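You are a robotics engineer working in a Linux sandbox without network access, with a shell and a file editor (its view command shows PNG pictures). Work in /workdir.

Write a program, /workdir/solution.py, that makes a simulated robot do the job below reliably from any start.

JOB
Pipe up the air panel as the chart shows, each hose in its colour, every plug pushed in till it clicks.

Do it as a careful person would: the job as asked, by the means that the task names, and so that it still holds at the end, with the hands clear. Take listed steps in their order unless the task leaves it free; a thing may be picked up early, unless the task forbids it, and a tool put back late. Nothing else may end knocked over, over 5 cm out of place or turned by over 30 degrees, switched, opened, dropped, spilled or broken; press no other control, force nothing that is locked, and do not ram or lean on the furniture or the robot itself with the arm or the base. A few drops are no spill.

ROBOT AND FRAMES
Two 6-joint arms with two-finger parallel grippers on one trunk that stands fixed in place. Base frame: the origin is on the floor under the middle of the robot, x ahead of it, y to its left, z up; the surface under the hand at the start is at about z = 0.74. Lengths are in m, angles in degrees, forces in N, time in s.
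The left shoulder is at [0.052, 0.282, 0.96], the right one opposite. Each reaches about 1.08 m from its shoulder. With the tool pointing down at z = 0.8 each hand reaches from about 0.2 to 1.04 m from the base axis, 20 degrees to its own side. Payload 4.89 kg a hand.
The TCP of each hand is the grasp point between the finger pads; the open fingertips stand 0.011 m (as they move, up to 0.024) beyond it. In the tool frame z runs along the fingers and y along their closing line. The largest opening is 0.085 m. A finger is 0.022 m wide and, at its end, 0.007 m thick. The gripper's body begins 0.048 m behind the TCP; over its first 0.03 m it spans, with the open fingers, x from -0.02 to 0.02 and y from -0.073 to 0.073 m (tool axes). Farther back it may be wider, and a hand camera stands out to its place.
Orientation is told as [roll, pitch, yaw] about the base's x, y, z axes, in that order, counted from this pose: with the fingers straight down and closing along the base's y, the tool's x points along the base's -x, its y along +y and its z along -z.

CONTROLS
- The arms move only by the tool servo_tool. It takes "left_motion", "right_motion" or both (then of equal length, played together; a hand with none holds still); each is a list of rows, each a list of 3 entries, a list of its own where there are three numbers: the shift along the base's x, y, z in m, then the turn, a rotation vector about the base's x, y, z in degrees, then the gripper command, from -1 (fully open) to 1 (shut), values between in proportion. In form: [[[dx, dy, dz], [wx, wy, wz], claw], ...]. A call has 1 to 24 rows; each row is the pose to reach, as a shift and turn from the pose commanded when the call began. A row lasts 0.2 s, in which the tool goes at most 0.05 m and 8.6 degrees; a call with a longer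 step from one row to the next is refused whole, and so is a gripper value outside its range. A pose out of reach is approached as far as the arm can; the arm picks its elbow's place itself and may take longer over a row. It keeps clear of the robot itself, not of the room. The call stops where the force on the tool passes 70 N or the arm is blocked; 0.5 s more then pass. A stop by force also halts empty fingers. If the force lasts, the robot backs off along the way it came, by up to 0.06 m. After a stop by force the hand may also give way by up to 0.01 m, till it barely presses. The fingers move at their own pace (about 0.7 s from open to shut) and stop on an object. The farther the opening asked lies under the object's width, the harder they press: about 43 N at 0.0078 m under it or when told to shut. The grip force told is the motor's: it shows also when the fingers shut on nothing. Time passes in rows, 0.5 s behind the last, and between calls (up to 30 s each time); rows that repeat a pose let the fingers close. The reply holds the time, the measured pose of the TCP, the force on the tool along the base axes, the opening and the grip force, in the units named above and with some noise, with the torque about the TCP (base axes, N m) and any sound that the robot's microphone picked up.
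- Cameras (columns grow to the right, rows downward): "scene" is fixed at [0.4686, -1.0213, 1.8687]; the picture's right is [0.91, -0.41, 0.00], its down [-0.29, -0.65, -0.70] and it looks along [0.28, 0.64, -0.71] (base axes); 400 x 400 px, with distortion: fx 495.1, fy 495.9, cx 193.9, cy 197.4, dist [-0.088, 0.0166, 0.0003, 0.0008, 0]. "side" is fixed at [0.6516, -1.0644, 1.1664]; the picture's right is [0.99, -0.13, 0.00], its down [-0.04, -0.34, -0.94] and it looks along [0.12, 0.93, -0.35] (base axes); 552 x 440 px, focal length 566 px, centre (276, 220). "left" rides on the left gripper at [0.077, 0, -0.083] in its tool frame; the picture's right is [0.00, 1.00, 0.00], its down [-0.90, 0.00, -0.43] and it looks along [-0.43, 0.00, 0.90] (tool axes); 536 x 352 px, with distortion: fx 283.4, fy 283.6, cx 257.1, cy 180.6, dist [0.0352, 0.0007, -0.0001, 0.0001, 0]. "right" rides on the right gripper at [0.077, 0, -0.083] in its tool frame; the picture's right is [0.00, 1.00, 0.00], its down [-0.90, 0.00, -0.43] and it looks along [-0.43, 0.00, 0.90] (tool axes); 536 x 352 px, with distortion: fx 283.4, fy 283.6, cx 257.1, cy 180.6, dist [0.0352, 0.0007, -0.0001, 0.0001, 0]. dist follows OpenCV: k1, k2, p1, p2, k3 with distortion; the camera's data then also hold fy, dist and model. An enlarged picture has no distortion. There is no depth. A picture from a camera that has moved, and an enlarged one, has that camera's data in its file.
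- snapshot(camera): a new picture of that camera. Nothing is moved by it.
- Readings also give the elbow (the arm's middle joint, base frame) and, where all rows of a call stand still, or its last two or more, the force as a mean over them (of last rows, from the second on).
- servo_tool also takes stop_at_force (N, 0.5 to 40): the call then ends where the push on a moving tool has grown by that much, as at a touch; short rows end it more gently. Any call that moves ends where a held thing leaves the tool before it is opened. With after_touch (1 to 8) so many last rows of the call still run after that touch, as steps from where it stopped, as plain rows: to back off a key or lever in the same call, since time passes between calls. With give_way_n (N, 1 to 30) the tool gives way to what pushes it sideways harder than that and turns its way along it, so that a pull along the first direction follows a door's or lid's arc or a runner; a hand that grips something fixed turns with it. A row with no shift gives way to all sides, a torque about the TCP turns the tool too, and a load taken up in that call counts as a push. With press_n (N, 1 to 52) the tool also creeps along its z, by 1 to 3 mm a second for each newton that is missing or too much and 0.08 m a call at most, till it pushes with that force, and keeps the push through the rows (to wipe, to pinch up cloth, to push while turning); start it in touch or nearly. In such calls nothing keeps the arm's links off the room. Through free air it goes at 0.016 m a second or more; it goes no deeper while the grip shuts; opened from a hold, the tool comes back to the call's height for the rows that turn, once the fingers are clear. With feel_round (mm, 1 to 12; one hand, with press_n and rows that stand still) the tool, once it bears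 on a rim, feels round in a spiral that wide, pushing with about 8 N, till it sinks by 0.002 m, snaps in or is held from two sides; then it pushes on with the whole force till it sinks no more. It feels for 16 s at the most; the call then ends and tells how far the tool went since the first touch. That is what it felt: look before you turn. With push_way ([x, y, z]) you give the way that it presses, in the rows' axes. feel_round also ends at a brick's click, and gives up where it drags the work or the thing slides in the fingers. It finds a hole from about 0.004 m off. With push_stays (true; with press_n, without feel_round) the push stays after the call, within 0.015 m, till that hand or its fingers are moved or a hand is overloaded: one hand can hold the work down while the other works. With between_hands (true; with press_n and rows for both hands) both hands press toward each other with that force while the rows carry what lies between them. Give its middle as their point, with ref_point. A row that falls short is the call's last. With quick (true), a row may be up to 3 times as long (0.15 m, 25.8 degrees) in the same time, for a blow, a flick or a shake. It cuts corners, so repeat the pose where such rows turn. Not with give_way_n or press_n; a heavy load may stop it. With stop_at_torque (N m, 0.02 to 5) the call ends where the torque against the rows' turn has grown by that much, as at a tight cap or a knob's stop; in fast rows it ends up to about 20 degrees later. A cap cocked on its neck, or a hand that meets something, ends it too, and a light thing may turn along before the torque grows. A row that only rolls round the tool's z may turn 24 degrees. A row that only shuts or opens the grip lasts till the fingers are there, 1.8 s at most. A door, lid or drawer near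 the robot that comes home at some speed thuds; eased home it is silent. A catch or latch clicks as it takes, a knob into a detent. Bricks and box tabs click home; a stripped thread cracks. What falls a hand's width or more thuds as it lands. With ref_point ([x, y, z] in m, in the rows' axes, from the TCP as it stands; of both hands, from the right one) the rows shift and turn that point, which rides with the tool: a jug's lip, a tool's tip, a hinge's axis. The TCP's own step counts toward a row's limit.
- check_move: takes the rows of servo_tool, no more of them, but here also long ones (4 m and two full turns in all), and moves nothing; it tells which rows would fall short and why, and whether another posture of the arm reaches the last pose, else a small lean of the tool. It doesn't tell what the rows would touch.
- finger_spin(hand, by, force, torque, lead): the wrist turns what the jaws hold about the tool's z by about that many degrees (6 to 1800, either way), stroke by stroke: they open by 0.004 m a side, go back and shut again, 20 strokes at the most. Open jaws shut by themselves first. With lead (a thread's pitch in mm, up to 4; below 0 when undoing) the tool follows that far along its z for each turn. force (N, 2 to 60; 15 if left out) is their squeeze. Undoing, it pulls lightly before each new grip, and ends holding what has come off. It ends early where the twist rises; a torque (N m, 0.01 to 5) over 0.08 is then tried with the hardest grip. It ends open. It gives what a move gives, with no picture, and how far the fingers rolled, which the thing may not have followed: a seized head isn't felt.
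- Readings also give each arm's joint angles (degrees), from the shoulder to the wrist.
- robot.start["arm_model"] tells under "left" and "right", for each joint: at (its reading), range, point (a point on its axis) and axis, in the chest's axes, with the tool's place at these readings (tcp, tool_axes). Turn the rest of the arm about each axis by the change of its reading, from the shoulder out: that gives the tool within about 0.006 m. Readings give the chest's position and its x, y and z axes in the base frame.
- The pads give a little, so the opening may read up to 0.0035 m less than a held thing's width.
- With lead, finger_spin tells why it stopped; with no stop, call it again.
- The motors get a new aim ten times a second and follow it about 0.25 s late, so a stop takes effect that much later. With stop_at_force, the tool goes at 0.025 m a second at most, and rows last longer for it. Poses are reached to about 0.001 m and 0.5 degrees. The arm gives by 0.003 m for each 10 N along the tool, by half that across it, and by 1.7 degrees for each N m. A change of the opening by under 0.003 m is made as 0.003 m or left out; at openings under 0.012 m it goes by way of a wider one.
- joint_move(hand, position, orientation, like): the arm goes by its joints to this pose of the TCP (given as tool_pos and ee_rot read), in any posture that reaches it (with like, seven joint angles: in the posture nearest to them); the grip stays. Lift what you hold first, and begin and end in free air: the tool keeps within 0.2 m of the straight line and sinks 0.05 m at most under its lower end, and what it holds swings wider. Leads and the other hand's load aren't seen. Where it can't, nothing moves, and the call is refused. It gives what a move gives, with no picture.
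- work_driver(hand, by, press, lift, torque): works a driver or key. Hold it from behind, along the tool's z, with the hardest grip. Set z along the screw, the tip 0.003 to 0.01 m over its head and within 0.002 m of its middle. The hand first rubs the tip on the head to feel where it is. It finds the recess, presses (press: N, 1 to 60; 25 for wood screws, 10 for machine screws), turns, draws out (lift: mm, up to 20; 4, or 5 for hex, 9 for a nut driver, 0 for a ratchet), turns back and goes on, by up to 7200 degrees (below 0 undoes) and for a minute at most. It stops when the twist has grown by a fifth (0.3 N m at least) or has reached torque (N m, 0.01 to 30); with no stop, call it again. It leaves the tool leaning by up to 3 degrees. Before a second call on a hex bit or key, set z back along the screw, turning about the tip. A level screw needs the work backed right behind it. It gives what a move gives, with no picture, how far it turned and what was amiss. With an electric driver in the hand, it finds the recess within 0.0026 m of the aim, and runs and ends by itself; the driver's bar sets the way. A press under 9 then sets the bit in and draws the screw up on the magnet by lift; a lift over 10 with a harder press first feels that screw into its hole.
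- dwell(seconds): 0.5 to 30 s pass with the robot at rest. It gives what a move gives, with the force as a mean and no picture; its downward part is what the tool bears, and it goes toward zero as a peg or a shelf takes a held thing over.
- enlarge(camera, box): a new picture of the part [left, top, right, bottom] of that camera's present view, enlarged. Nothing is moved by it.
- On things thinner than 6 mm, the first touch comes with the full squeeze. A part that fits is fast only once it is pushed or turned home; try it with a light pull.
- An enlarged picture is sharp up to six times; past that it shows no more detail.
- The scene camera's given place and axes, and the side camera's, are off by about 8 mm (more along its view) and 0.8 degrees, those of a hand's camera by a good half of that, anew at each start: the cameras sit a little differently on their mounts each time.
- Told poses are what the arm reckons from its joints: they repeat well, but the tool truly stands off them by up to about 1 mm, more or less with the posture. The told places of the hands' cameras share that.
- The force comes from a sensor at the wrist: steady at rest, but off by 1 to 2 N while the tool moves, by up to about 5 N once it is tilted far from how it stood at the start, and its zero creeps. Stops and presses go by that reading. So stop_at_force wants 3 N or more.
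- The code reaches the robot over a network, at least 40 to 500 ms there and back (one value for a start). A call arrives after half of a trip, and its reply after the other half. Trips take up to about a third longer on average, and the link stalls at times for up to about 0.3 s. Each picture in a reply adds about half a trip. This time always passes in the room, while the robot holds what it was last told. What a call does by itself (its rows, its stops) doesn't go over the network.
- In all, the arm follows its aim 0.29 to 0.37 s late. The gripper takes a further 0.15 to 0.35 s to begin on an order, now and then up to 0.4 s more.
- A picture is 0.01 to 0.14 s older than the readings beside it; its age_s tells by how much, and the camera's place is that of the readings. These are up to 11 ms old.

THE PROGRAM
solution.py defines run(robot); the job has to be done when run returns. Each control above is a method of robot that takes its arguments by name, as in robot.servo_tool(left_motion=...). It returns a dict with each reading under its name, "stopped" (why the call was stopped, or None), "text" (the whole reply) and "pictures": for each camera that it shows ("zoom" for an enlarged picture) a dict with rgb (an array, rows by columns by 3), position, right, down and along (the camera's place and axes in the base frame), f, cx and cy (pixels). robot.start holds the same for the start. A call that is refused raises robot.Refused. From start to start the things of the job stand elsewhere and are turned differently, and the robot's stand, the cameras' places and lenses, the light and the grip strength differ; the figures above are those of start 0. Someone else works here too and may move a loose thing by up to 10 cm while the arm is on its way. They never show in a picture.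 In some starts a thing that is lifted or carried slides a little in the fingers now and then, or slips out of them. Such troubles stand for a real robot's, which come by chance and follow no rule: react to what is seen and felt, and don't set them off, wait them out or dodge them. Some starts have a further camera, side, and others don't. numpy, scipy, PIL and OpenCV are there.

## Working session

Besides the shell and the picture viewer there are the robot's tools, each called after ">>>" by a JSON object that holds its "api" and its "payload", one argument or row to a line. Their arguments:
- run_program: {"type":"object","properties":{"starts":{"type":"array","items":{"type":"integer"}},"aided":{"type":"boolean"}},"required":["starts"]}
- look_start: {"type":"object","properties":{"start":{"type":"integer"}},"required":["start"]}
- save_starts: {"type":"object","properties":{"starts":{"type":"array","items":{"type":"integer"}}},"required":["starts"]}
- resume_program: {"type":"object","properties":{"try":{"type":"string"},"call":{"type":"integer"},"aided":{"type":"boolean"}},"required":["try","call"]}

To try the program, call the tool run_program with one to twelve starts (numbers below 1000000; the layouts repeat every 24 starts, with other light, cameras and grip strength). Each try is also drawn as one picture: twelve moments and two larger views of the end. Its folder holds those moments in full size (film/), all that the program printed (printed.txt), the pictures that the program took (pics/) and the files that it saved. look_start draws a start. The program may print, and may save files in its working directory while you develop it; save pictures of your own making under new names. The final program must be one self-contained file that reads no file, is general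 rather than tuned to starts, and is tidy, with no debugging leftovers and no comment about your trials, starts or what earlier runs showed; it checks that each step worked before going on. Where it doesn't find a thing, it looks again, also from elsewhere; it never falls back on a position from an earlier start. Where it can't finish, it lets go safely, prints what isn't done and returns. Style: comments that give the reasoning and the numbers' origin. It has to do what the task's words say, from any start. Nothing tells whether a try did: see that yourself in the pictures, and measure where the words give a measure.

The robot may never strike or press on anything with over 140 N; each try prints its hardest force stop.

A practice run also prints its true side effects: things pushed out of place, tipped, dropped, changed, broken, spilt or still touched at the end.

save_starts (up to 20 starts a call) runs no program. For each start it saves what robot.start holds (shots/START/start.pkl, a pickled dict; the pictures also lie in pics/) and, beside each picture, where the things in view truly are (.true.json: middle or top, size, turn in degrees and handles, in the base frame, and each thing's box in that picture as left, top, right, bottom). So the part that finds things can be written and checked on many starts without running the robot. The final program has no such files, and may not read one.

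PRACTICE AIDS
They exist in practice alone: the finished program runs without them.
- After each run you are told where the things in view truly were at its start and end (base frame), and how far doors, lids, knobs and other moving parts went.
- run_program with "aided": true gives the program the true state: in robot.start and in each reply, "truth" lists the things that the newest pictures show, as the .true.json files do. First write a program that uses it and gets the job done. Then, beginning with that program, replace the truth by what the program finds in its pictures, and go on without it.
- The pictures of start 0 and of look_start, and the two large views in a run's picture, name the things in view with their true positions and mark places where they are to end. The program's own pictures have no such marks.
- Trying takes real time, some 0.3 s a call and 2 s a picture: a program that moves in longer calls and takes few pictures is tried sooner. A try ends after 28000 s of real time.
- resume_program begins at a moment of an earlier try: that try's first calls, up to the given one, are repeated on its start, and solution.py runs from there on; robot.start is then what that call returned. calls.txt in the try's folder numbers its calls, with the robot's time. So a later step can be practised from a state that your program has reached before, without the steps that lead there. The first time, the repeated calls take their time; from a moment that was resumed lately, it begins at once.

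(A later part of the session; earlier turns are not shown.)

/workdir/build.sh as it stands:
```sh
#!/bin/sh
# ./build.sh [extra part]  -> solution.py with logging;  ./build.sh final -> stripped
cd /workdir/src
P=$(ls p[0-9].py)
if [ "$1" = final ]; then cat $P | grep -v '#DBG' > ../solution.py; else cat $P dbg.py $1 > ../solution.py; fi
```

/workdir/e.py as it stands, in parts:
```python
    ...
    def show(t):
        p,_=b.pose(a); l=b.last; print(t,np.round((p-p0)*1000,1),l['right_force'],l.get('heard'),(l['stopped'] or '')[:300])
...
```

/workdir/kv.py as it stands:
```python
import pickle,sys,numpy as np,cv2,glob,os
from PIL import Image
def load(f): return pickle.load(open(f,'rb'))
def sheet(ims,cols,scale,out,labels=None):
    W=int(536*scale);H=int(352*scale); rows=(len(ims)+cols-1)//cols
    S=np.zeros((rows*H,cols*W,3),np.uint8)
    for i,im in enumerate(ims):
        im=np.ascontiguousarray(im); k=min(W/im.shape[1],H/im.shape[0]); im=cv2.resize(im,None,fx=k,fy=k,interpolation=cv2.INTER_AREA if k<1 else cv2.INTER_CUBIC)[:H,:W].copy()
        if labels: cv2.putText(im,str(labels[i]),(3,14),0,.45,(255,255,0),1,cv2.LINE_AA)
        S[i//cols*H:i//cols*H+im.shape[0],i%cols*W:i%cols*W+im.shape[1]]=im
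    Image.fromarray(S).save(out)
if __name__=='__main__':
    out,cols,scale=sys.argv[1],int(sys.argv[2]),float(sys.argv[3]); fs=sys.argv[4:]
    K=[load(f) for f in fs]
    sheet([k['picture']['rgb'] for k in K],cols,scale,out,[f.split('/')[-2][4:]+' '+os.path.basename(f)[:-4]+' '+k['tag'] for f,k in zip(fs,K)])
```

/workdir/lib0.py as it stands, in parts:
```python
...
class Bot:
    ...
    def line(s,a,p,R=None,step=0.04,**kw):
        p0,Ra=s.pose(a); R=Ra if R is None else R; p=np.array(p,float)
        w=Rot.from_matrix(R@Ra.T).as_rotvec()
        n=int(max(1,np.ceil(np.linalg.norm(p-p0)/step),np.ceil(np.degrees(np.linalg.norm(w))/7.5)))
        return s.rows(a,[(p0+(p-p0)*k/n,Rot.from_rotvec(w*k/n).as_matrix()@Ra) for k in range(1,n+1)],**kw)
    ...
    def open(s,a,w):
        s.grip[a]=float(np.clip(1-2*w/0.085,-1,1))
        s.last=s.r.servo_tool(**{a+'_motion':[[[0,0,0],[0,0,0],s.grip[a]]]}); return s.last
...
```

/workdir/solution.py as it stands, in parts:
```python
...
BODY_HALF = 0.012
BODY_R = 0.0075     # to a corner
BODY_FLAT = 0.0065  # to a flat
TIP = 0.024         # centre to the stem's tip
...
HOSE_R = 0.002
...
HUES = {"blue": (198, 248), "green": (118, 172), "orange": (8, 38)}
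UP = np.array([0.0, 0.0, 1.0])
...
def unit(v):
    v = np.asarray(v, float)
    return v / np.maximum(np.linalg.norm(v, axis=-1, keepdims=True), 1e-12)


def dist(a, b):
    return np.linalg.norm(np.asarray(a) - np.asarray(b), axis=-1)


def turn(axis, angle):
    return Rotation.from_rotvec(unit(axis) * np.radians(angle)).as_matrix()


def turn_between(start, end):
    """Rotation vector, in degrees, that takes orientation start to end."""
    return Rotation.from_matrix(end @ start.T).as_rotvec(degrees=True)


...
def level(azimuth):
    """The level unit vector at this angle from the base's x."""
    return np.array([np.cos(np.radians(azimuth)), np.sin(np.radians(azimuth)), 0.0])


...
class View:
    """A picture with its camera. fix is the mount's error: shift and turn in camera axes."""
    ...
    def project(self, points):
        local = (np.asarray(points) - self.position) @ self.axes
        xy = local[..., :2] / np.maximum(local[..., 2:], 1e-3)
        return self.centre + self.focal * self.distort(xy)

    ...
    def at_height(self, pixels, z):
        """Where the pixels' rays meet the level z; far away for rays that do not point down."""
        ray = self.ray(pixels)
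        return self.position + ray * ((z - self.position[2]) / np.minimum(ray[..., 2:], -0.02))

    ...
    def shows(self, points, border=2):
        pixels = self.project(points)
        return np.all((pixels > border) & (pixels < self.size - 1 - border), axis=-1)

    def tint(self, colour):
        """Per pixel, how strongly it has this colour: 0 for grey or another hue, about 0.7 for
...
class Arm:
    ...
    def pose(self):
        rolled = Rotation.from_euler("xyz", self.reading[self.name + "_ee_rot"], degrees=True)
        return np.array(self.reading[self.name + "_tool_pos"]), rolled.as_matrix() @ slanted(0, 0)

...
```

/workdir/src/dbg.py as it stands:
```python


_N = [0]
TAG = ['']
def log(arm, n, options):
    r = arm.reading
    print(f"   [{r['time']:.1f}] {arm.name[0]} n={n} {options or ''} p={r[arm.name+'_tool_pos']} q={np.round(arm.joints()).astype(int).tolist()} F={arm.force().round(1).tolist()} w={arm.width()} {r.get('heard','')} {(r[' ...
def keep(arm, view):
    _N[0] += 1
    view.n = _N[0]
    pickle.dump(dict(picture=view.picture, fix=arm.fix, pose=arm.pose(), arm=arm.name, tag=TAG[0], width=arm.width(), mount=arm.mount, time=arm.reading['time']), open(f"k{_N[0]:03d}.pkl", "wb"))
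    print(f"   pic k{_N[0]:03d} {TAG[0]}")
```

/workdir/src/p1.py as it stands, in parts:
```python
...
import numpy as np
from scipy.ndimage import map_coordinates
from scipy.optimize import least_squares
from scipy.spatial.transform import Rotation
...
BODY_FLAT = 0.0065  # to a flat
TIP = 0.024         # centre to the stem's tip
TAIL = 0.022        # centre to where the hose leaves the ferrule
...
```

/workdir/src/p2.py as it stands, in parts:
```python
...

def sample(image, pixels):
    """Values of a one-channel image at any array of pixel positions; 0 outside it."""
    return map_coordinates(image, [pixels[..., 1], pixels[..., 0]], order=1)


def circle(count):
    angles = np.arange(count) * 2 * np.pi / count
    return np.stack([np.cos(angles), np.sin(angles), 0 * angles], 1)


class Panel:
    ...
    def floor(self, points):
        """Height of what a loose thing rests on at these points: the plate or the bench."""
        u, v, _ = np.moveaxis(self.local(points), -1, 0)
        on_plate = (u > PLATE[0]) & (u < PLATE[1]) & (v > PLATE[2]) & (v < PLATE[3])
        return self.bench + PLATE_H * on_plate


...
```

View /workdir/tmp/m.png

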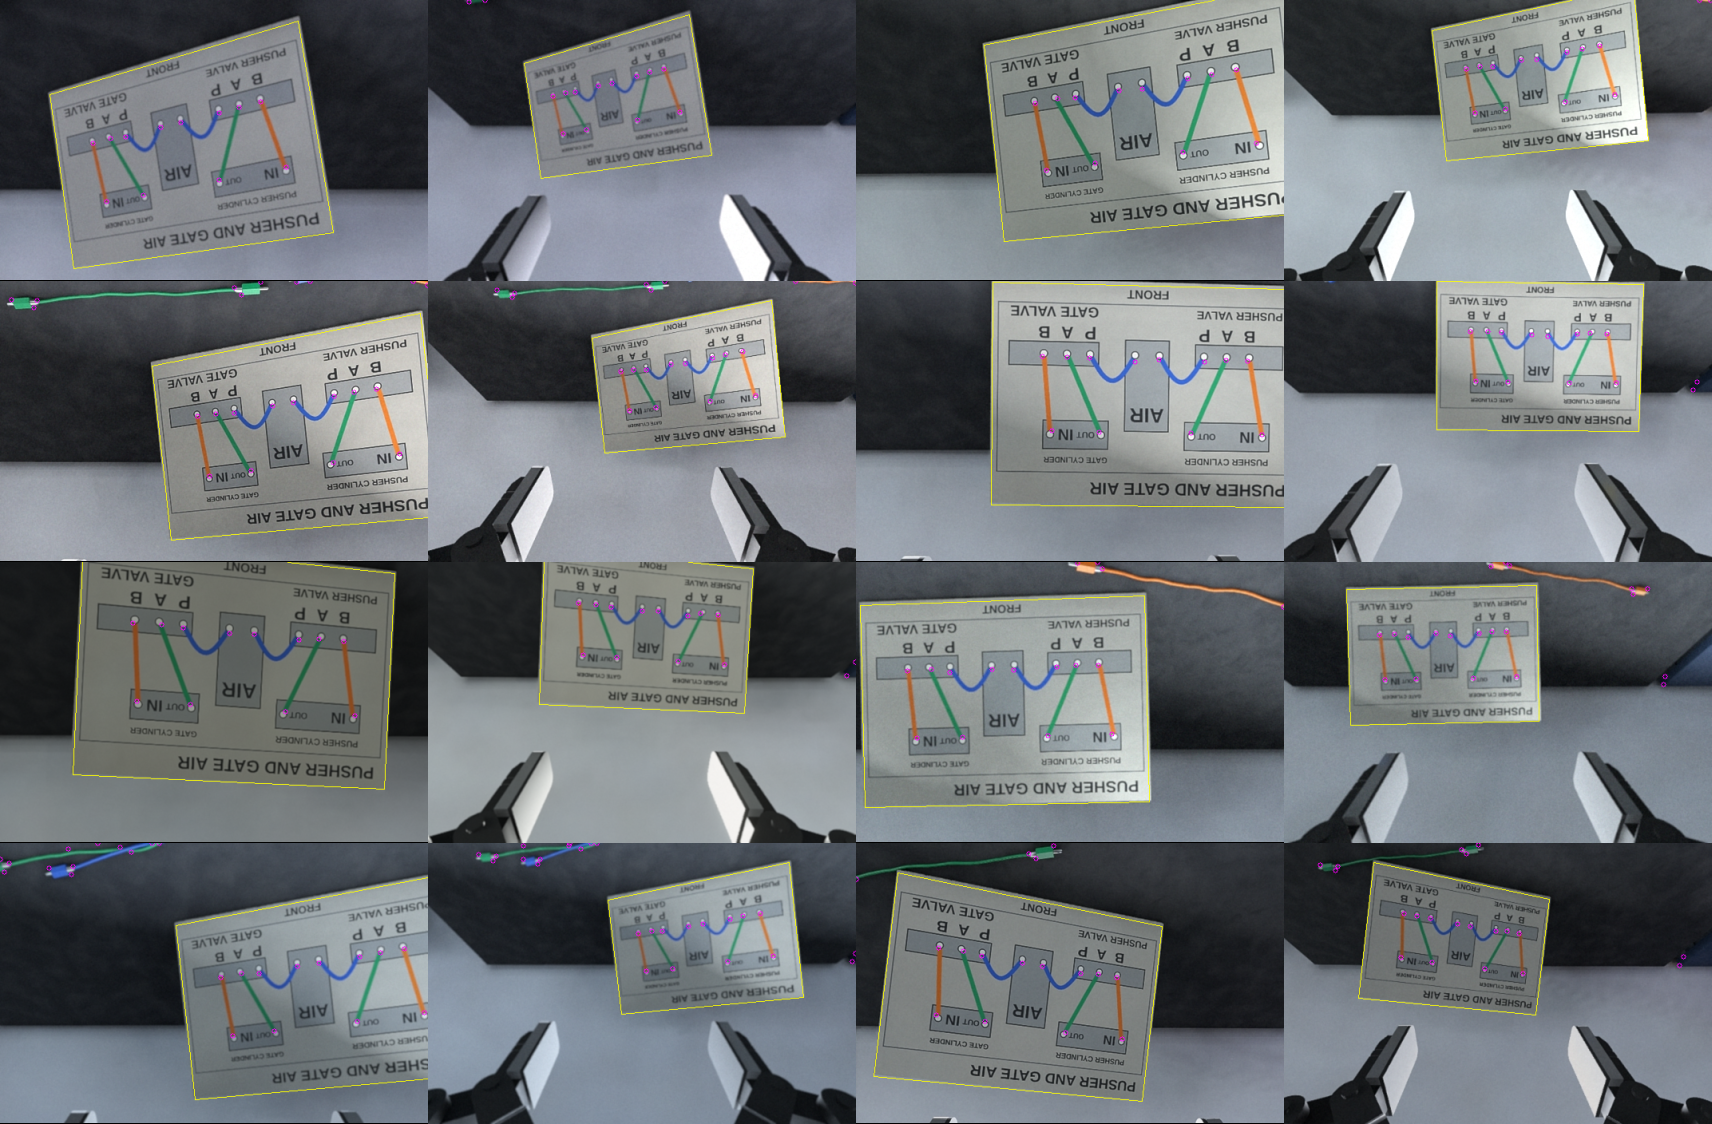

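```bash
cd /workdir; cat >> src/p2.py <<'E'


# ---------------------------------------------------------------------------------------------
# Finding and measuring plugs
# ---------------------------------------------------------------------------------------------

class Plug:
    """A plug's pose. The columns of axes run to the stem's tip, to a corner and to a flat."""
    RIM = BODY_R * circle(6)[:, [2, 0, 1]]
    CORNERS = np.concatenate([RIM + [BODY_HALF, 0, 0], RIM - [BODY_HALF, 0, 0]])

    def __init__(self, colour, centre, axes):
        self.colour, self.centre, self.axes = colour, np.array(centre, float), axes
        self.axis = axes[:, 0]

    @classmethod
    def lying(cls, colour, centre, azimuth):
        return cls(colour, centre, turn(UP, azimuth))

    def at(self, points):
        return self.centre + np.asarray(points) @ self.axes.T

    def tip(self):
        return self.centre + TIP * self.axis

    def nudged(self, change):
        """Shifted along and turned about its own axes by these six numbers."""
        spin = Rotation.from_rotvec(change[3:], degrees=True).as_matrix()
        return Plug(self.colour, self.at(change[:3]), self.axes @ spin)

    def carried(self, start, end):
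        """Where it gets to in a hand that goes from pose start to pose end."""
        spin = end[1] @ start[1].T
        return Plug(self.colour, end[0] + spin @ (self.centre - start[0]), spin @ self.axes)

    def edges(self, eye):
        """The body's edges that show from eye, in pieces of about 6 mm, in its own axes."""
        eye = (eye - self.centre) @ self.axes
        after = np.roll(self.RIM, -1, 0)
        facing = unit(self.RIM + after) @ eye > BODY_FLAT
        pieces = []
        for k in range(6):
            if facing[k] or facing[k - 1]:
                pieces += [(self.RIM[k] + [x, 0, 0], self.RIM[k] + [x + 0.005, 0, 0])
                           for x in (-0.010, -0.005, 0, 0.005)]
            if facing[k]:
                trim = 0.15 * (after[k] - self.RIM[k])
                pieces += [(self.RIM[k] + trim + [x, 0, 0], after[k] - trim + [x, 0, 0])
                           for x in (-BODY_HALF, BODY_HALF)]
        return np.array(pieces)


def covered(view, points, border=0.0):
    """The part of the picture that the hull of these points covers, with a border in m."""
    canvas = np.zeros(view.rgb.shape[:2], np.uint8)
    pixels = np.clip(view.project(points), -3000, 3000)
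    hull = cv2.convexHull(pixels.round().astype(np.int32))
    cv2.fillConvexPoly(canvas, hull, 1)
    if border:
        cv2.polylines(canvas, [hull], True, 1, int(np.clip(2 * border * np.median(view.scale(points)), 1, 250)))
    return canvas > 0


def fit_outline(view, plug, spread, within, hidden=False):
    """Fit a plug to the patch of its colour that lies within so far of where it is thought to be.

    spread tells how far each of the six numbers of Plug.nudged may be off. Returns the plug and
    the typical miss in m, or None if there is no such patch.
    """
    scale = view.scale(plug.centre)
    patch = view.mask(plug.colour) * (covered(view, plug.at(plug.CORNERS), within) & ~np.asarray(hidden))
    disc = cv2.getStructuringElement(cv2.MORPH_ELLIPSE, (int(0.0035 * scale) * 2 + 1,) * 2)
    # Opening wipes out hoses; growing the rest back gives the body its corners again.
    core = cv2.morphologyEx(cv2.morphologyEx(patch, cv2.MORPH_CLOSE, np.ones((3, 3))), cv2.MORPH_OPEN, disc)
    count, labels = cv2.connectedComponents(core)
    if count < 2:
        return None
    own = np.bincount(labels[covered(view, plug.at(plug.CORNERS), 0.002)], minlength=count)[1:].argmax() + 1
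    body = cv2.dilate((labels == own).astype(np.uint8), disc[::2, ::2]) * patch
    ways = circle(32)[:, :2]
    extent = (cv2.convexHull(cv2.findNonZero(body))[:, 0] @ ways.T).max(0)

    def misses(x):
        # The seventh number is how far blur has swollen the patch.
        drawn = view.project(plug.nudged(x[:6] * spread).at(plug.CORNERS))
        return ((drawn @ ways.T).max(0) + x[6] - extent) / scale

    noise = 0.0003 + 0.5 / scale
    x = least_squares(lambda x: np.concatenate([np.arcsinh(misses(x) / noise), x]), np.zeros(7)).x
    return plug.nudged(x[:6] * spread), np.mean(np.abs(misses(x)))


def fit_edges(view, plug, prior, spread):
    """Refine a plug that is right to a millimetre on the edges and creases of its body.

    Returns the plug and the share of its edges that were found in place.
    """
    scale = view.scale(plug.centre)
    channels = cv2.split(cv2.GaussianBlur(view.rgb.astype(np.float32), (0, 0), 0.8))
    x = np.concatenate([(plug.centre - prior.centre) @ prior.axes,
                        turn_between(prior.axes, plug.axes) @ prior.axes]) / spread
    for reach in (0.0011, 0.0007, 0.0005):
        pieces = plug.edges(view.position)
        start, end = np.moveaxis(view.project(plug.at(pieces)), 1, 0)
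        across = unit(end - start) @ [[0, 1], [-1, 0]]
        offsets = np.linspace(-1, 1, 41) * (reach * scale + 1.5)
        spots = start[:, None] + np.linspace(0, 1, 9)[:, None] * (end - start)[:, None]
        comb = spots[:, :, None] + offsets[:, None] * across[:, None, None]
        profile = np.stack([sample(channel, comb).mean(1) for channel in channels], -1)
        # The square root lifts edges in the shade to the strength of those in the sun.
        rise = np.linalg.norm(np.gradient(profile, offsets, axis=1), axis=-1)
        strength = rise / np.sqrt(profile.max(-1).mean(1, keepdims=True) + 10)
        peak = (strength * np.hanning(61)[10:-10]).argmax(1)
        top = np.take_along_axis(strength, peak[:, None], 1)
        near = np.abs(offsets - offsets[peak, None]) < 3
        weight = np.clip(strength - 0.6 * top, 0, None) * near + 1e-9
        found = (start + end) / 2 + across * (weight @ offsets / weight.sum(1))[:, None]
        trust = np.clip(top[:, 0] / 0.5, 0, 1) * (peak > 0) * (peak < 40)

        def misses(x):
            middles = view.project(prior.nudged(x * spread).at(pieces.mean(1)))
            return np.sum((middles - found) * across, axis=1) / scale

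        noise = 0.00004 + 0.3 / scale
        x = least_squares(lambda x: np.concatenate([trust * 1.5 * np.arctan(misses(x) / noise / 1.5), x]), x).x
        plug = prior.nudged(x * spread)
    return plug, np.mean((np.abs(misses(x)) < 2 * noise) & (trust > 0.3))


def find_lying(view, panel, hidden):
    """The plugs that lie in view, and points of the loose hoses by colour.

    hidden marks the parts of the picture that show other coloured things.
    """
    rim = view.size * np.array([[a, b] for a in (0, 0.5, 1) for b in (0, 0.5, 1)])
    rim = view.at_height(rim, panel.bench)
    low, high = np.clip([rim.min(0), rim.max(0)], view.position - 0.45, view.position + 0.45)
    x, y = np.meshgrid(np.arange(low[0], high[0], 0.001), np.arange(low[1], high[1], 0.001), indexing="ij")
    grid = np.stack([x, y, x], -1)
    grid[..., 2] = panel.floor(grid) + BODY_FLAT
    pixels = view.project(grid)
    # On this millimetre plan a body fills 22 by 12 cells, and its colour ends short of 38 by 22.
    cells = np.mgrid[-24:25, -24:25]
    templates = {}
    for azimuth in range(0, 180, 15):
        along, aside = (np.abs(np.tensordot(level(a)[:2], cells, 1)) for a in (azimuth, azimuth + 90))
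        parts = [(along < 11) & (aside < 6), (along < 12) & (aside > 10.5) & (aside < 14),
                 (along > 17.5) & (along < 21) & (aside < 7)]
        templates[azimuth] = sum(w * part / part.sum() for w, part in zip((1, -0.6, -0.6), parts))
    plugs, hoses = [], {}
    for colour in HUES:
        mask = (view.mask(colour) * ~hidden).astype(np.float32)
        plan = sample(mask, pixels)
        hoses[colour] = grid[::2, ::2][plan[::2, ::2] > 0.5] - UP * (BODY_FLAT - HOSE_R)
        scores = np.array([cv2.filter2D(plan, -1, t, borderType=cv2.BORDER_CONSTANT) for t in templates.values()])
        score = cv2.GaussianBlur(scores.max(0), (0, 0), 1.5)
        for i, j in np.argwhere((score > 0.56) & (score == cv2.dilate(score, np.ones((19, 19))))):
            plug = Plug.lying(colour, grid[i, j], list(templates)[scores[:, i, j].argmax()])
            fitted = fit_outline(view, plug, [0.004, 0.004, 0.001, 3, 2, 15], 0.004, hidden)
            if fitted is None or fitted[1] > 0.0013 or not view.shows(fitted[0].at(plug.CORNERS)).all():
                continue
            plug = fitted[0]
            # The hose leaves the ferrule straight and may bend away soon after.
            tails = [np.mean([sample(view.tint(colour) * ~hidden, view.project(
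                plug.at([[sign * d, k * (d - 0.016), -0.001] for k in np.linspace(-0.3, 0.3, 7)]))).max()
                for d in (0.025, 0.027, 0.029, 0.032, 0.036, 0.040)]) for sign in (-1, 1)]
            if tails[1] > tails[0]:
                plug = plug.nudged([0, 0, 0, 0, 0, 180])
            plug.sure = abs(tails[0] - tails[1])
            plug.miss = fitted[1]; plug.score = score[i, j]  #DBG
            if all(dist(plug.centre, other.centre) > 0.008 for other in plugs):
                plugs.append(plug)
    return plugs, hoses
E
./build.sh; cat > t6.py <<'E'
from solution import *
from kv import *
import time
np.set_printoptions(precision=2,suppress=True,linewidth=160)
fix=np.array([.0029,.0044,-.0034,.0044,.0063,.0018]); ims=[]
def draw(v,p,k=2):
    im=cv2.resize(v.rgb,None,fx=k,fy=k,interpolation=cv2.INTER_CUBIC)
    for a,b in v.project(p.at(p.edges(v.position))): cv2.line(im,tuple((((a+.5)*k-.5)*16).astype(int)),tuple((((b+.5)*k-.5)*16).astype(int)),(255,0,255),1,cv2.LINE_AA,4)
    cv2.circle(im,tuple(((v.project(p.tip())+.5)*k).astype(int)),3,(255,0,0),-1); return im
if __name__=='__main__':
  fs=['runs/008_start0/'+n for n in 'ga1 ga2 gb1 gb2 ba1 ba2 bb1 bb2'.split()]+['runs/005_start0/'+n for n in 'a2 a4 a6'.split()]+['runs/006_start0/a4','runs/006_start0/b3']
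  s0=load('shots/0/start.pkl')
  class F: start=s0
  A=Arm(F,'right')
  for f in fs:
    pic=load(f+'.pkl'); v=View(pic,fix); v0=View(pic)
    R=v0.axes@A.mount[1].T; p=v0.position-R@A.mount[0]
    phi=45; a=R@[np.sin(np.radians(phi)),0,np.cos(np.radians(phi))]; up=R@[np.cos(np.radians(phi)),0,-np.sin(np.radians(phi))]
    c=p+R@[-.011,0,.024]+up*.006+a*.004
    pr=Plug('blue' if f[-3]=='b' else 'green',c,np.stack([a,np.cross(up,a),up],1)); t=time.time()
    sp=np.array([.005,.002,.003,10,8,2])
    o,m=fit_outline(v,pr,sp,.008); e,q=fit_edges(v,o,pr,sp)
    pit=lambda p:round(np.degrees(np.arcsin(p.axis[2])),1)
    print(f[5:],'outl',o.centre*1000,pit(o),round(m*1000,2),'edge',e.centre*1000,pit(e),'tip',e.tip()*1000,'q',round(q,2),'d',(e.centre-pr.centre)@pr.axes*1000,turn_between(pr.axes,e.axes)@pr.axes,round(time.time()-t,2))
    ims.append(draw(v,e)[:,300:800])
  S=np.vstack([np.hstack(ims[:6]),np.hstack(ims[6:12])]); Image.fromarray(cv2.resize(S,None,fx=.62,fy=.62,interpolation=cv2.INTER_AREA)).save('tmp/m.png')
E
python3 t6.py
```

```text
008_start0/ga1 outl [ 953.17 -213.25  742.11] -5.9 0.34 edge [ 953.43 -214.63  746.82] -9.5 tip [ 954.34 -190.97  742.86] q 0.64 d [ 0.33 -1.1  -1.6 ] [-0.11  9.76 -1.56] 0.1
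008_start0/ga2 outl [ 672.82 -252.62  822.44] -83.8 0.27 edge [ 666.68 -248.96  824.62] -80.3 tip [ 670.43 -250.47  800.96] q 0.77 d [ 0.39 -1.1  -2.56] [ 0.07  9.74 -1.58] 0.08
008_start0/gb1 outl [ 739.03 -483.76  745.21] -2.7 0.15 edge [ 738.87 -483.18  747.93] -4.2 tip [ 738.64 -507.12  746.18] q 0.82 d [-1.08 -1.19  2.59] [28.08 -1.12 -0.1 ] 0.08
008_start0/gb2 outl [ 770.39 -179.33  823.71] -75.4 0.19 edge [ 768.76 -184.2   824.39] -89.5 tip [ 768.89 -184.15  800.39] q 0.82 d [-0.43 -1.49  0.16] [-4.73 -4.99  0.07] 0.08
008_start0/ba1 outl [ 901.33 -154.07  743.37] -1.6 0.24 edge [ 901.64 -153.23  740.62] 1.0 tip [ 901.52 -129.23  741.03] q 0.64 d [ 1.38 -0.74 -5.52] [-18.46  -1.01  -0.09] 0.08
008_start0/ba2 outl [ 671.47 -121.28  823.15] -88.0 0.23 edge [ 670.88 -121.47  823.63] -88.9 tip [ 670.36 -121.3   799.63] q 0.55 d [ 1.49 -0.72 -6.63] [-0.64 -1.24 -0.44] 0.11
008_start0/bb1 outl [ 890.68 -225.2   744.36] -4.4 0.2 edge [ 890.24 -225.81  745.89] -1.2 tip [ 914.18 -227.42  745.4 ] q 0.82 d [-0.61 -1.56 -0.07] [-5.76 -3.68  0.2 ] 0.09
008_start0/bb2 outl [ 672.47 -205.54  824.  ] -83.1 0.21 edge [ 670.84 -205.48  824.25] -88.5 tip [ 671.44 -205.26  800.26] q 0.64 d [ 0.81 -0.68 -5.56] [-15.8   -3.61  -0.73] 0.1
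005_start0/a2 outl [ 953.94 -214.14  745.02] -0.3 0.15 edge [ 954.13 -214.93  746.88] 0.9 tip [ 955.25 -190.96  747.24] q 0.91 d [-6.4  -1.14 -1.13] [ 0.43  2.52 -1.89] 0.09
005_start0/a4 outl [ 952.75 -213.93  744.5 ] -8.3 0.26 edge [ 952.51 -212.72  740.31] 1.0 tip [ 952.86 -188.73  740.74] q 0.64 d [-4.75 -0.5  -8.11] [ 3.26  2.11 -0.18] 0.1
005_start0/a6 outl [ 954.11 -212.39  835.21] -3.4 0.21 edge [ 954.8  -214.59  842.87] -2.8 tip [ 955.23 -190.62  841.72] q 0.59 d [-6.69 -0.63  0.02] [-23.     5.66   0.93] 0.09
006_start0/a4 outl [ 953.55 -211.69  740.62] -2.5 0.46 edge [ 953.31 -214.14  747.96] -5.4 tip [ 954.08 -190.26  745.72] q 0.64 d [ 0.91 -0.34  0.77] [ 7.6   8.56 -1.58] 0.08
006_start0/b3 outl [ 772.63 -179.52  828.11] -89.5 0.28 edge [ 769.11 -183.48  829.87] -82.5 tip [ 770.92 -180.91  806.07] q 0.68 d [ 1.01 -1.12 -0.66] [ 1.24 10.45 -1.39] 0.1
```

View /workdir/tmp/m.png

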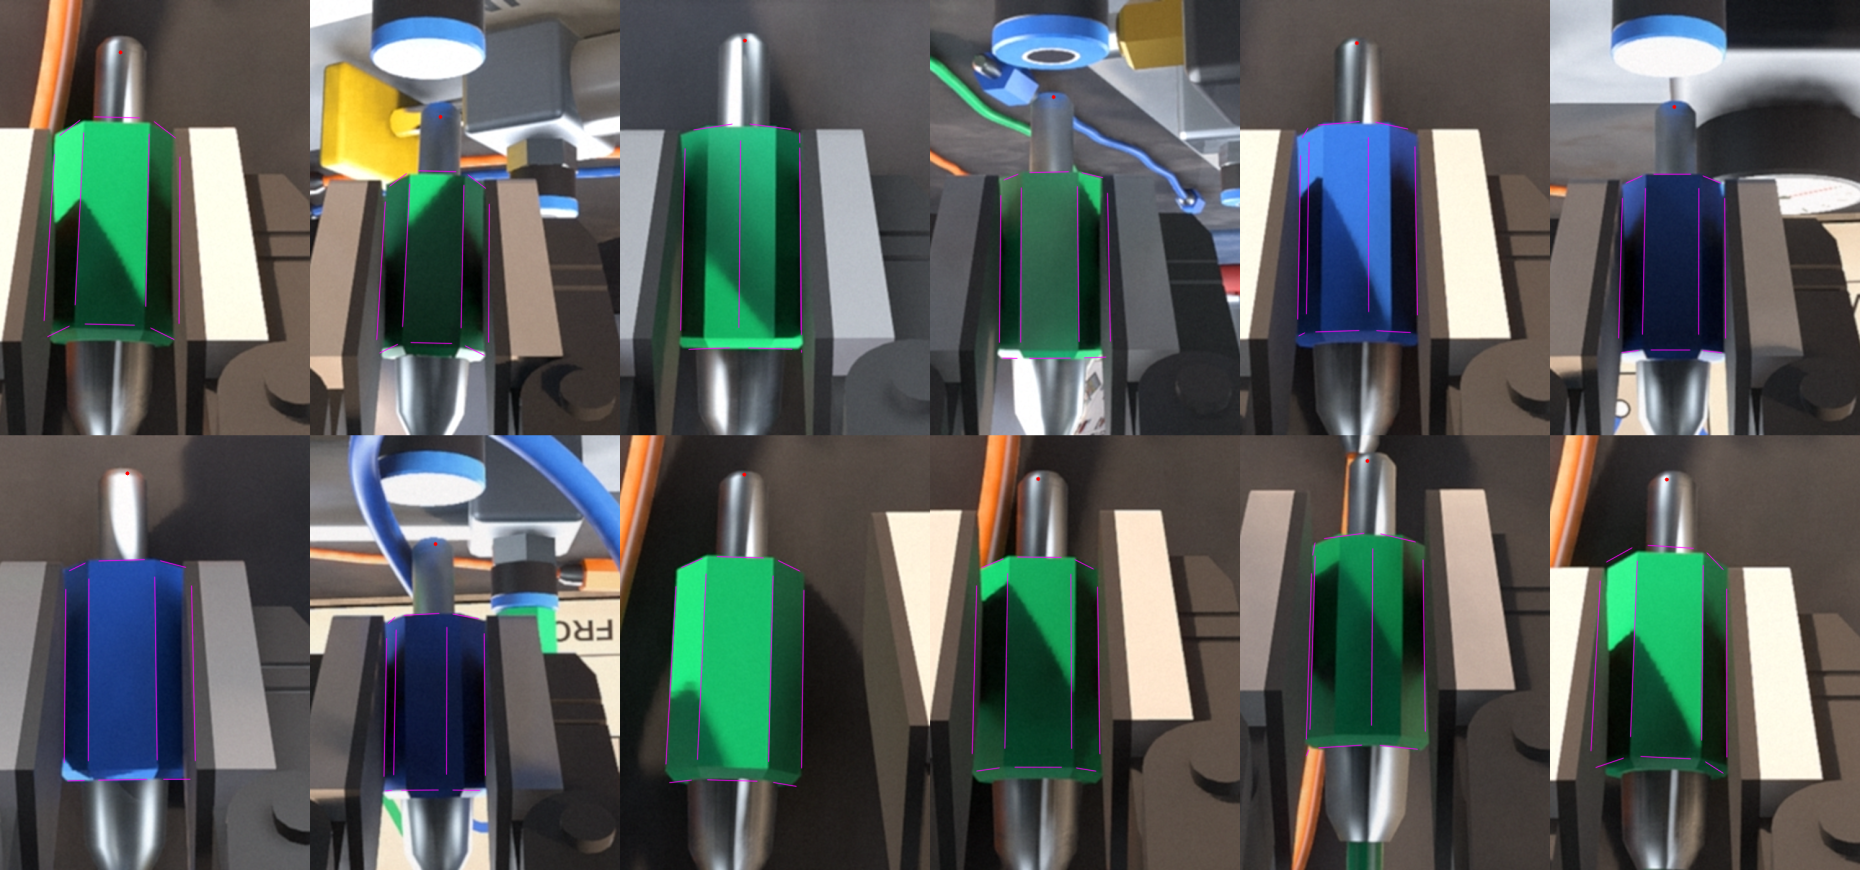

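```bash
cd /workdir; python3 - <<'E'
from kv import *
fs=['runs/005_start0/a2','runs/008_start0/ga1','runs/008_start0/gb1','runs/008_start0/ba2']
ims=[]
for f in fs:
    im=load(f+'.pkl')['rgb'][10:351,175:330]; im=(255*(im/255.)**.6).astype(np.uint8); ims.append(cv2.resize(im,None,fx=3,fy=3,interpolation=cv2.INTER_CUBIC))
Image.fromarray(np.hstack(ims)).save('tmp/m.png')
E
```

```text
(no output)
```

View /workdir/tmp/m.png

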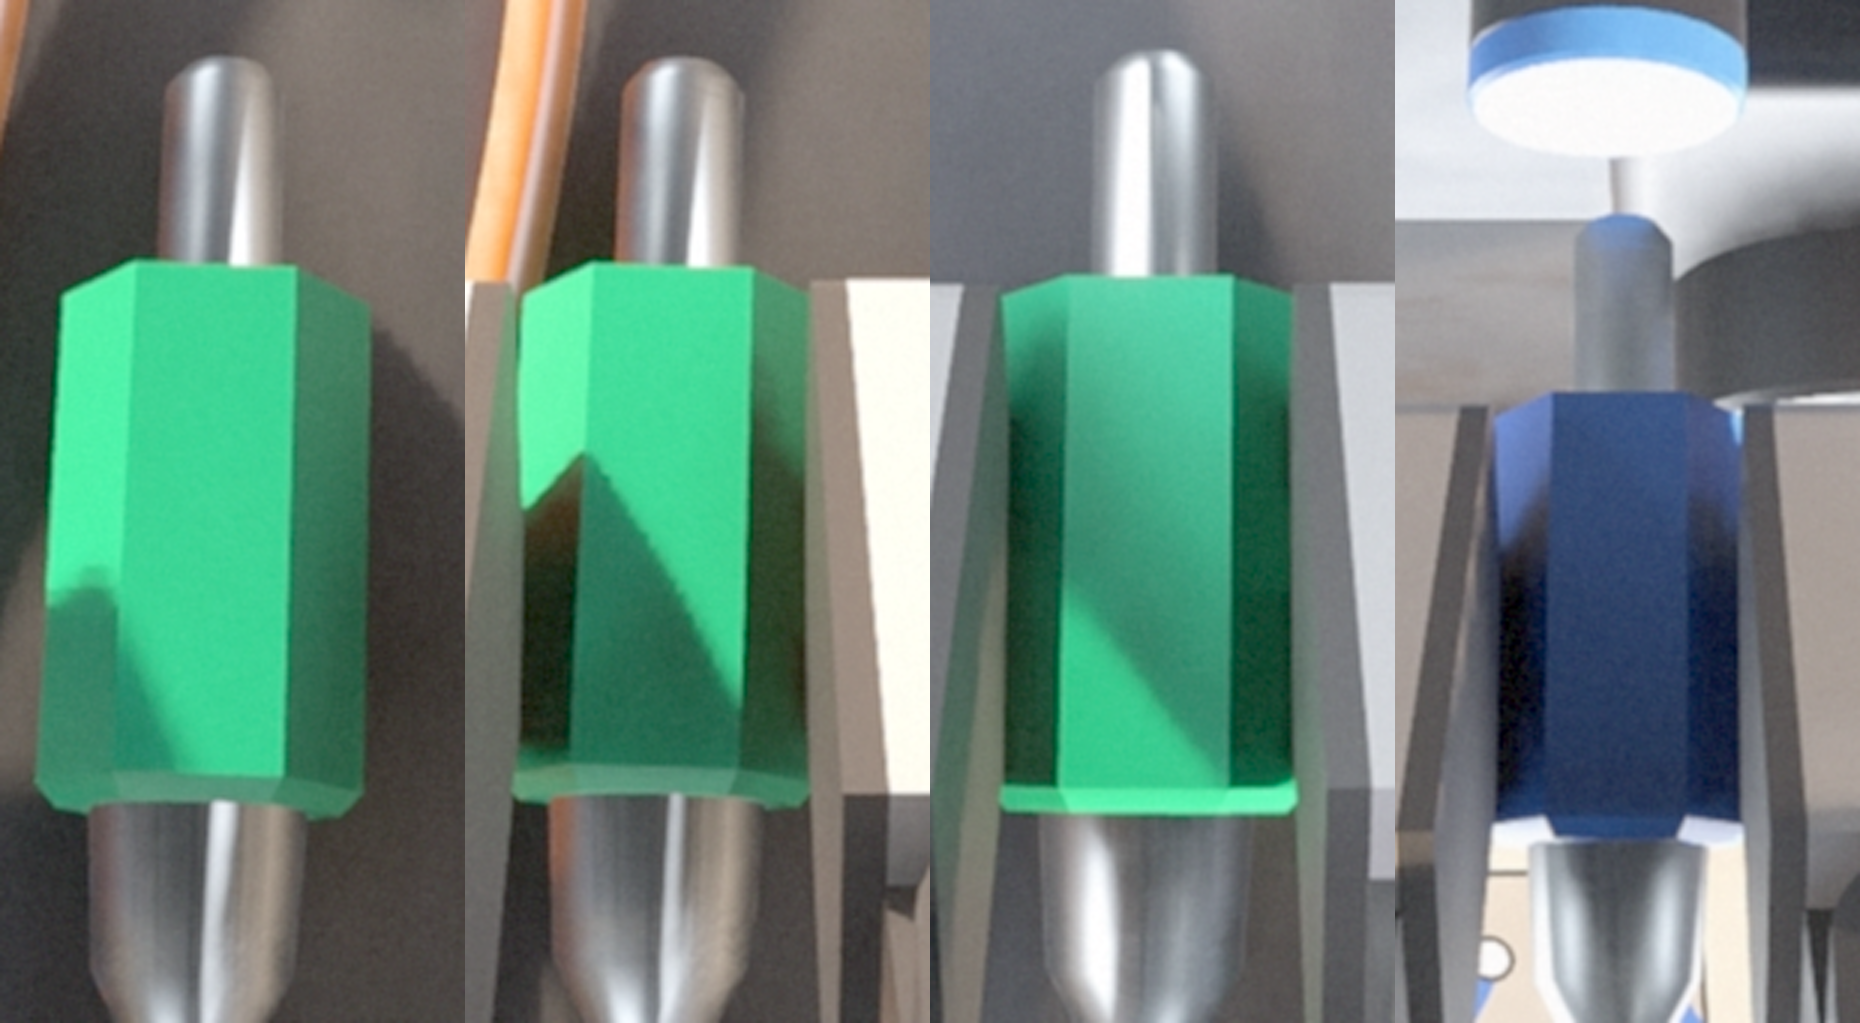

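```bash
cd /workdir; python3 - <<'E'
s=open('src/p2.py').read()
a=s.index('def sample('); b=s.index('def circle(')
s=s[:a]+'''def sample(image, pixels):
    """An image's values at any array of pixel positions; 0 outside it."""
    flat = np.clip(pixels, -9, 9999).reshape(-1, 2).astype(np.float32)
    block = np.resize(flat, (len(flat) // 256 + 1, 256, 2))     # remap wants a picture's shape
    values = cv2.remap(image, block, None, cv2.INTER_LINEAR).reshape(-1, *image.shape[2:])
    return values[:len(flat)].reshape(pixels.shape[:-1] + image.shape[2:])


'''+s[b:]
s=s.replace('''    CORNERS = np.concatenate([RIM + [BODY_HALF, 0, 0], RIM - [BODY_HALF, 0, 0]])
''','''    FRONT = RIM + [BODY_HALF, 0, 0]
    SHOULDER = RIM - [BODY_HALF - CHAMFER, 0, 0]
    BACK = RIM * (1 - CHAMFER / BODY_R) - [BODY_HALF, 0, 0]
    CORNERS = np.concatenate([FRONT, SHOULDER, BACK])
''')
a=s.index('    def edges('); b=s.index('def covered(')
s=s[:a]+'''    def edges(self, eye, held):
        """The edges that show from eye, in its own axes, as pieces of about 6 mm.

        The body's outline is left out for a held plug, since it sinks into the pads there.
        """
        eye = (eye - self.centre) @ self.axes
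        facing = unit(self.RIM + np.roll(self.RIM, -1, 0)) @ eye > BODY_FLAT + 0.15 * np.linalg.norm(eye)
        pieces = []
        for k in range(6):
            if (facing[k] and facing[k - 1]) or ((facing[k] or facing[k - 1]) and not held):
                pieces += [self.RIM[k] + [[x, 0, 0], [x + 0.007, 0, 0]] for x in (-0.010, -0.003, 0.004)]
            if facing[k]:
                pieces += [np.array([[0.9, 0.1], [0.1, 0.9]]) @ ring[[k, (k + 1) % 6]]
                           for ring in (self.FRONT, self.SHOULDER, self.BACK)]
        toward = unit(eye * [0, 1, 1])
        aside = np.cross([1, 0, 0], toward)
        for sign in (1, -1):
            pieces.append(sign * STEM_R * aside + [[BODY_HALF + 0.003, 0, 0], [TIP - 0.002, 0, 0]])
            pieces.append(sign * FERRULE_R * aside - [[BODY_HALF + 0.001, 0, 0], [BODY_HALF + 0.006, 0, 0]])
        pieces.append([TIP, 0, 0] + np.sign(TIP - eye[0]) * TIPR * toward + np.outer([-0.001, 0.001], aside))
        return np.array(pieces)


'''+s[b:]
a=s.index('def fit_edges('); b=s.index('def find_lying(')
s=s[:a]+'''def fit_edges(view, plug, prior, spread, held):
    """Refine a plug whose outline is about right, so that its edges lie on the picture's.

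    Neighbouring edges are only a millimetre apart, so a cloud of poses is tried and drawn
    together round its best ones, rather than one pose pulled to the nearest edges. Returns the
    plug and the share of its edges that show.
    """
    # The square root lifts edges in the shade to the strength of those in the sun.
    image = np.sqrt(view.rgb.astype(np.float32) + 10)
    scale = view.scale(plug.centre)
    pieces = plug.edges(view.position, held)
    spots = pieces[:, :1] + np.linspace(0, 1, 7)[:, None] * (pieces[:, 1:] - pieces[:, :1])
    ends = view.project(plug.at(pieces))
    across = unit(ends[:, 1] - ends[:, 0]) @ [[0, 1], [-1, 0]]
    mean = np.concatenate([(plug.centre - prior.centre) @ prior.axes, turn_between(prior.axes, plug.axes) @ prior.axes])
    # The outline leaves the distance, the roll and the pitch open, and fixes the rest well.
    sight = unit(plug.centre - view.position) @ prior.axes
    root = np.diag(np.minimum([0.0005, 0.0005, 0.0005, 5, 5, 1.5], spread))
    root = np.column_stack([root, np.concatenate([sight * min(0.002, spread[2]), np.zeros(3)])])
    cover = root @ root.T
    dice = np.random.default_rng(0)
    for blur in np.geomspace(0.00022, 0.00008, 12):
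        soft = cv2.GaussianBlur(image, (0, 0), max(0.7, blur * scale))
        slopes = np.gradient(soft, axis=(1, 0))
        tries = dice.multivariate_normal(mean, cover, 1500, method="eigh")
        spin = Rotation.from_rotvec(tries[:, 3:], degrees=True).as_matrix()
        points = prior.at(spots.reshape(-1, 3) @ spin.transpose(0, 2, 1) + tries[:, None, :3])
        pixels = view.project(points).reshape(len(tries), *spots.shape[:2], 2)
        rise = sum(sample(slope, pixels).mean(2) * across[:, [k]] for k, slope in enumerate(slopes))
        strength = np.linalg.norm(rise, axis=2) * max(1, 0.00013 * scale)
        score = 4 * np.log1p(strength / 0.06).sum(1) - 0.5 * np.sum((tries / spread) ** 2, axis=1)
        best = np.argsort(-score)[:75]
        mean, cover = tries[best].mean(0), 0.25 * cover + np.cov(tries[best].T)
    return prior.nudged(mean), np.mean(strength[best[0]] > 0.08)


'''+s[b:]
open('src/p2.py','w').write(s)
s=open('src/p1.py').read()
s=s.replace("from scipy.ndimage import map_coordinates\n","").replace("TIP = 0.024 ","CHAMFER = 0.001      # round its back end\nSTEM_R = 0.0025\nFERRULE_R = 0.0045\nTIPR = 0.0016\nTIP = 0.024 ")
open('src/p1.py','w').write(s)
E
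./build.sh; sed -i 's/p.edges(v.position)/p.edges(v.position,held)/; s/def draw(v,p,k=2)/def draw(v,p,k=2,held=True)/; s/fit_outline(v,pr,sp,.008)/fit_outline(v,pr,sp*[1,1,1,.1,.5,1],.008)/; s/fit_edges(v,o,pr,sp)/fit_edges(v,o,pr,sp,True)/' t6.py; python3 t6.py
```

```text
008_start0/ga1 outl [ 953.22 -213.69  743.47] -3.9 0.33 edge [ 953.07 -214.85  747.  ] -0.7 tip [ 954.03 -190.87  746.73] q 1.0 d [ 0.11 -0.74 -1.43] [ 2.93  0.86 -1.68] 0.58
008_start0/ga2 outl [ 671.73 -251.9   822.96] -86.6 0.2 edge [ 665.87 -248.55  824.94] -88.4 tip [ 666.54 -248.36  800.95] q 1.0 d [ 0.07 -1.05 -1.65] [ 0.57  1.3  -1.4 ] 0.49
008_start0/gb1 outl [ 739.16 -483.46  746.61] -4.1 0.16 edge [ 739.48 -483.56  746.52] -1.0 tip [ 739.16 -507.55  746.09] q 1.0 d [-0.59 -0.59  1.22] [ 3.83 -4.21 -0.43] 0.5
008_start0/gb2 outl [ 769.65 -181.22  824.11] -79.6 0.25 edge [ 769.03 -185.26  824.38] -89.5 tip [ 768.89 -185.32  800.38] q 1.0 d [-0.5  -0.87  1.06] [ 0.85 -5.47 -0.21] 0.49
008_start0/ba1 outl [ 901.43 -154.45  744.75] -1.7 0.22 edge [ 901.69 -155.28  747.54] -2.6 tip [ 901.44 -131.3   746.47] q 1.0 d [-0.67 -0.79  1.4 ] [1.49 2.53 0.36] 0.51
008_start0/ba2 outl [ 669.53 -121.27  823.78] -89.3 0.17 edge [ 664.42 -121.47  825.38] nan tip [ 664.45 -121.29  801.38] q 1.0 d [-0.26 -0.71 -0.16] [ 2.69  0.06 -0.46] 0.49
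008_start0/bb1 outl [ 890.25 -225.21  746.27] -4.3 0.18 edge [ 890.31 -225.49  746.07] -0.8 tip [ 914.27 -226.89  745.73] q 1.0 d [-0.58 -1.24  0.11] [-2.79 -4.05  0.81] 0.47
008_start0/bb2 outl [ 670.67 -205.41  824.35] -84.0 0.18 edge [ 665.44 -205.31  825.19] -88.2 tip [ 666.17 -205.43  801.2 ] q 1.0 d [-0.6  -0.85 -0.27] [-0.42 -3.35  0.57] 0.44
005_start0/a2 outl [ 953.96 -214.74  746.88] 0.6 0.1 edge [ 953.74 -214.66  746.12] -0.0 tip [ 954.81 -190.68  746.11] q 0.95 d [-6.17 -0.74 -1.9 ] [ 3.91  3.34 -1.87] 0.47
005_start0/a4 outl [ 952.74 -214.55  746.45] -3.6 0.34 edge [ 952.61 -214.54  746.96] -0.2 tip [ 953.08 -190.55  746.87] q 1.0 d [-6.2  -0.59 -1.37] [ 5.15  3.33 -0.56] 0.46
005_start0/a6 outl [ 954.17 -212.83  836.89] -3.7 0.32 edge [ 955.44 -214.08  841.55] -0.7 tip [ 956.49 -190.1   841.23] q 1.0 d [-6.24 -1.26 -1.33] [-0.88  3.7  -1.68] 0.45
006_start0/a4 outl [ 953.59 -212.16  741.74] -0.5 0.36 edge [ 953.73 -214.14  746.41] -0.6 tip [ 954.45 -190.15  746.18] q 1.0 d [ 0.82 -0.76 -0.77] [ 3.51  3.82 -1.01] 0.44
006_start0/b3 outl [ 771.55 -180.75  828.72] -89.7 0.3 edge [ 769.32 -182.79  829.91] -88.3 tip [ 768.89 -182.13  805.92] q 1.0 d [ 0.93 -1.47 -1.29] [-2.15  3.47 -1.72] 0.45/workdir/t6.py:23: RuntimeWarning: invalid value encountered in arcsin
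  pit=lambda p:round(np.degrees(np.arcsin(p.axis[2])),1)
```

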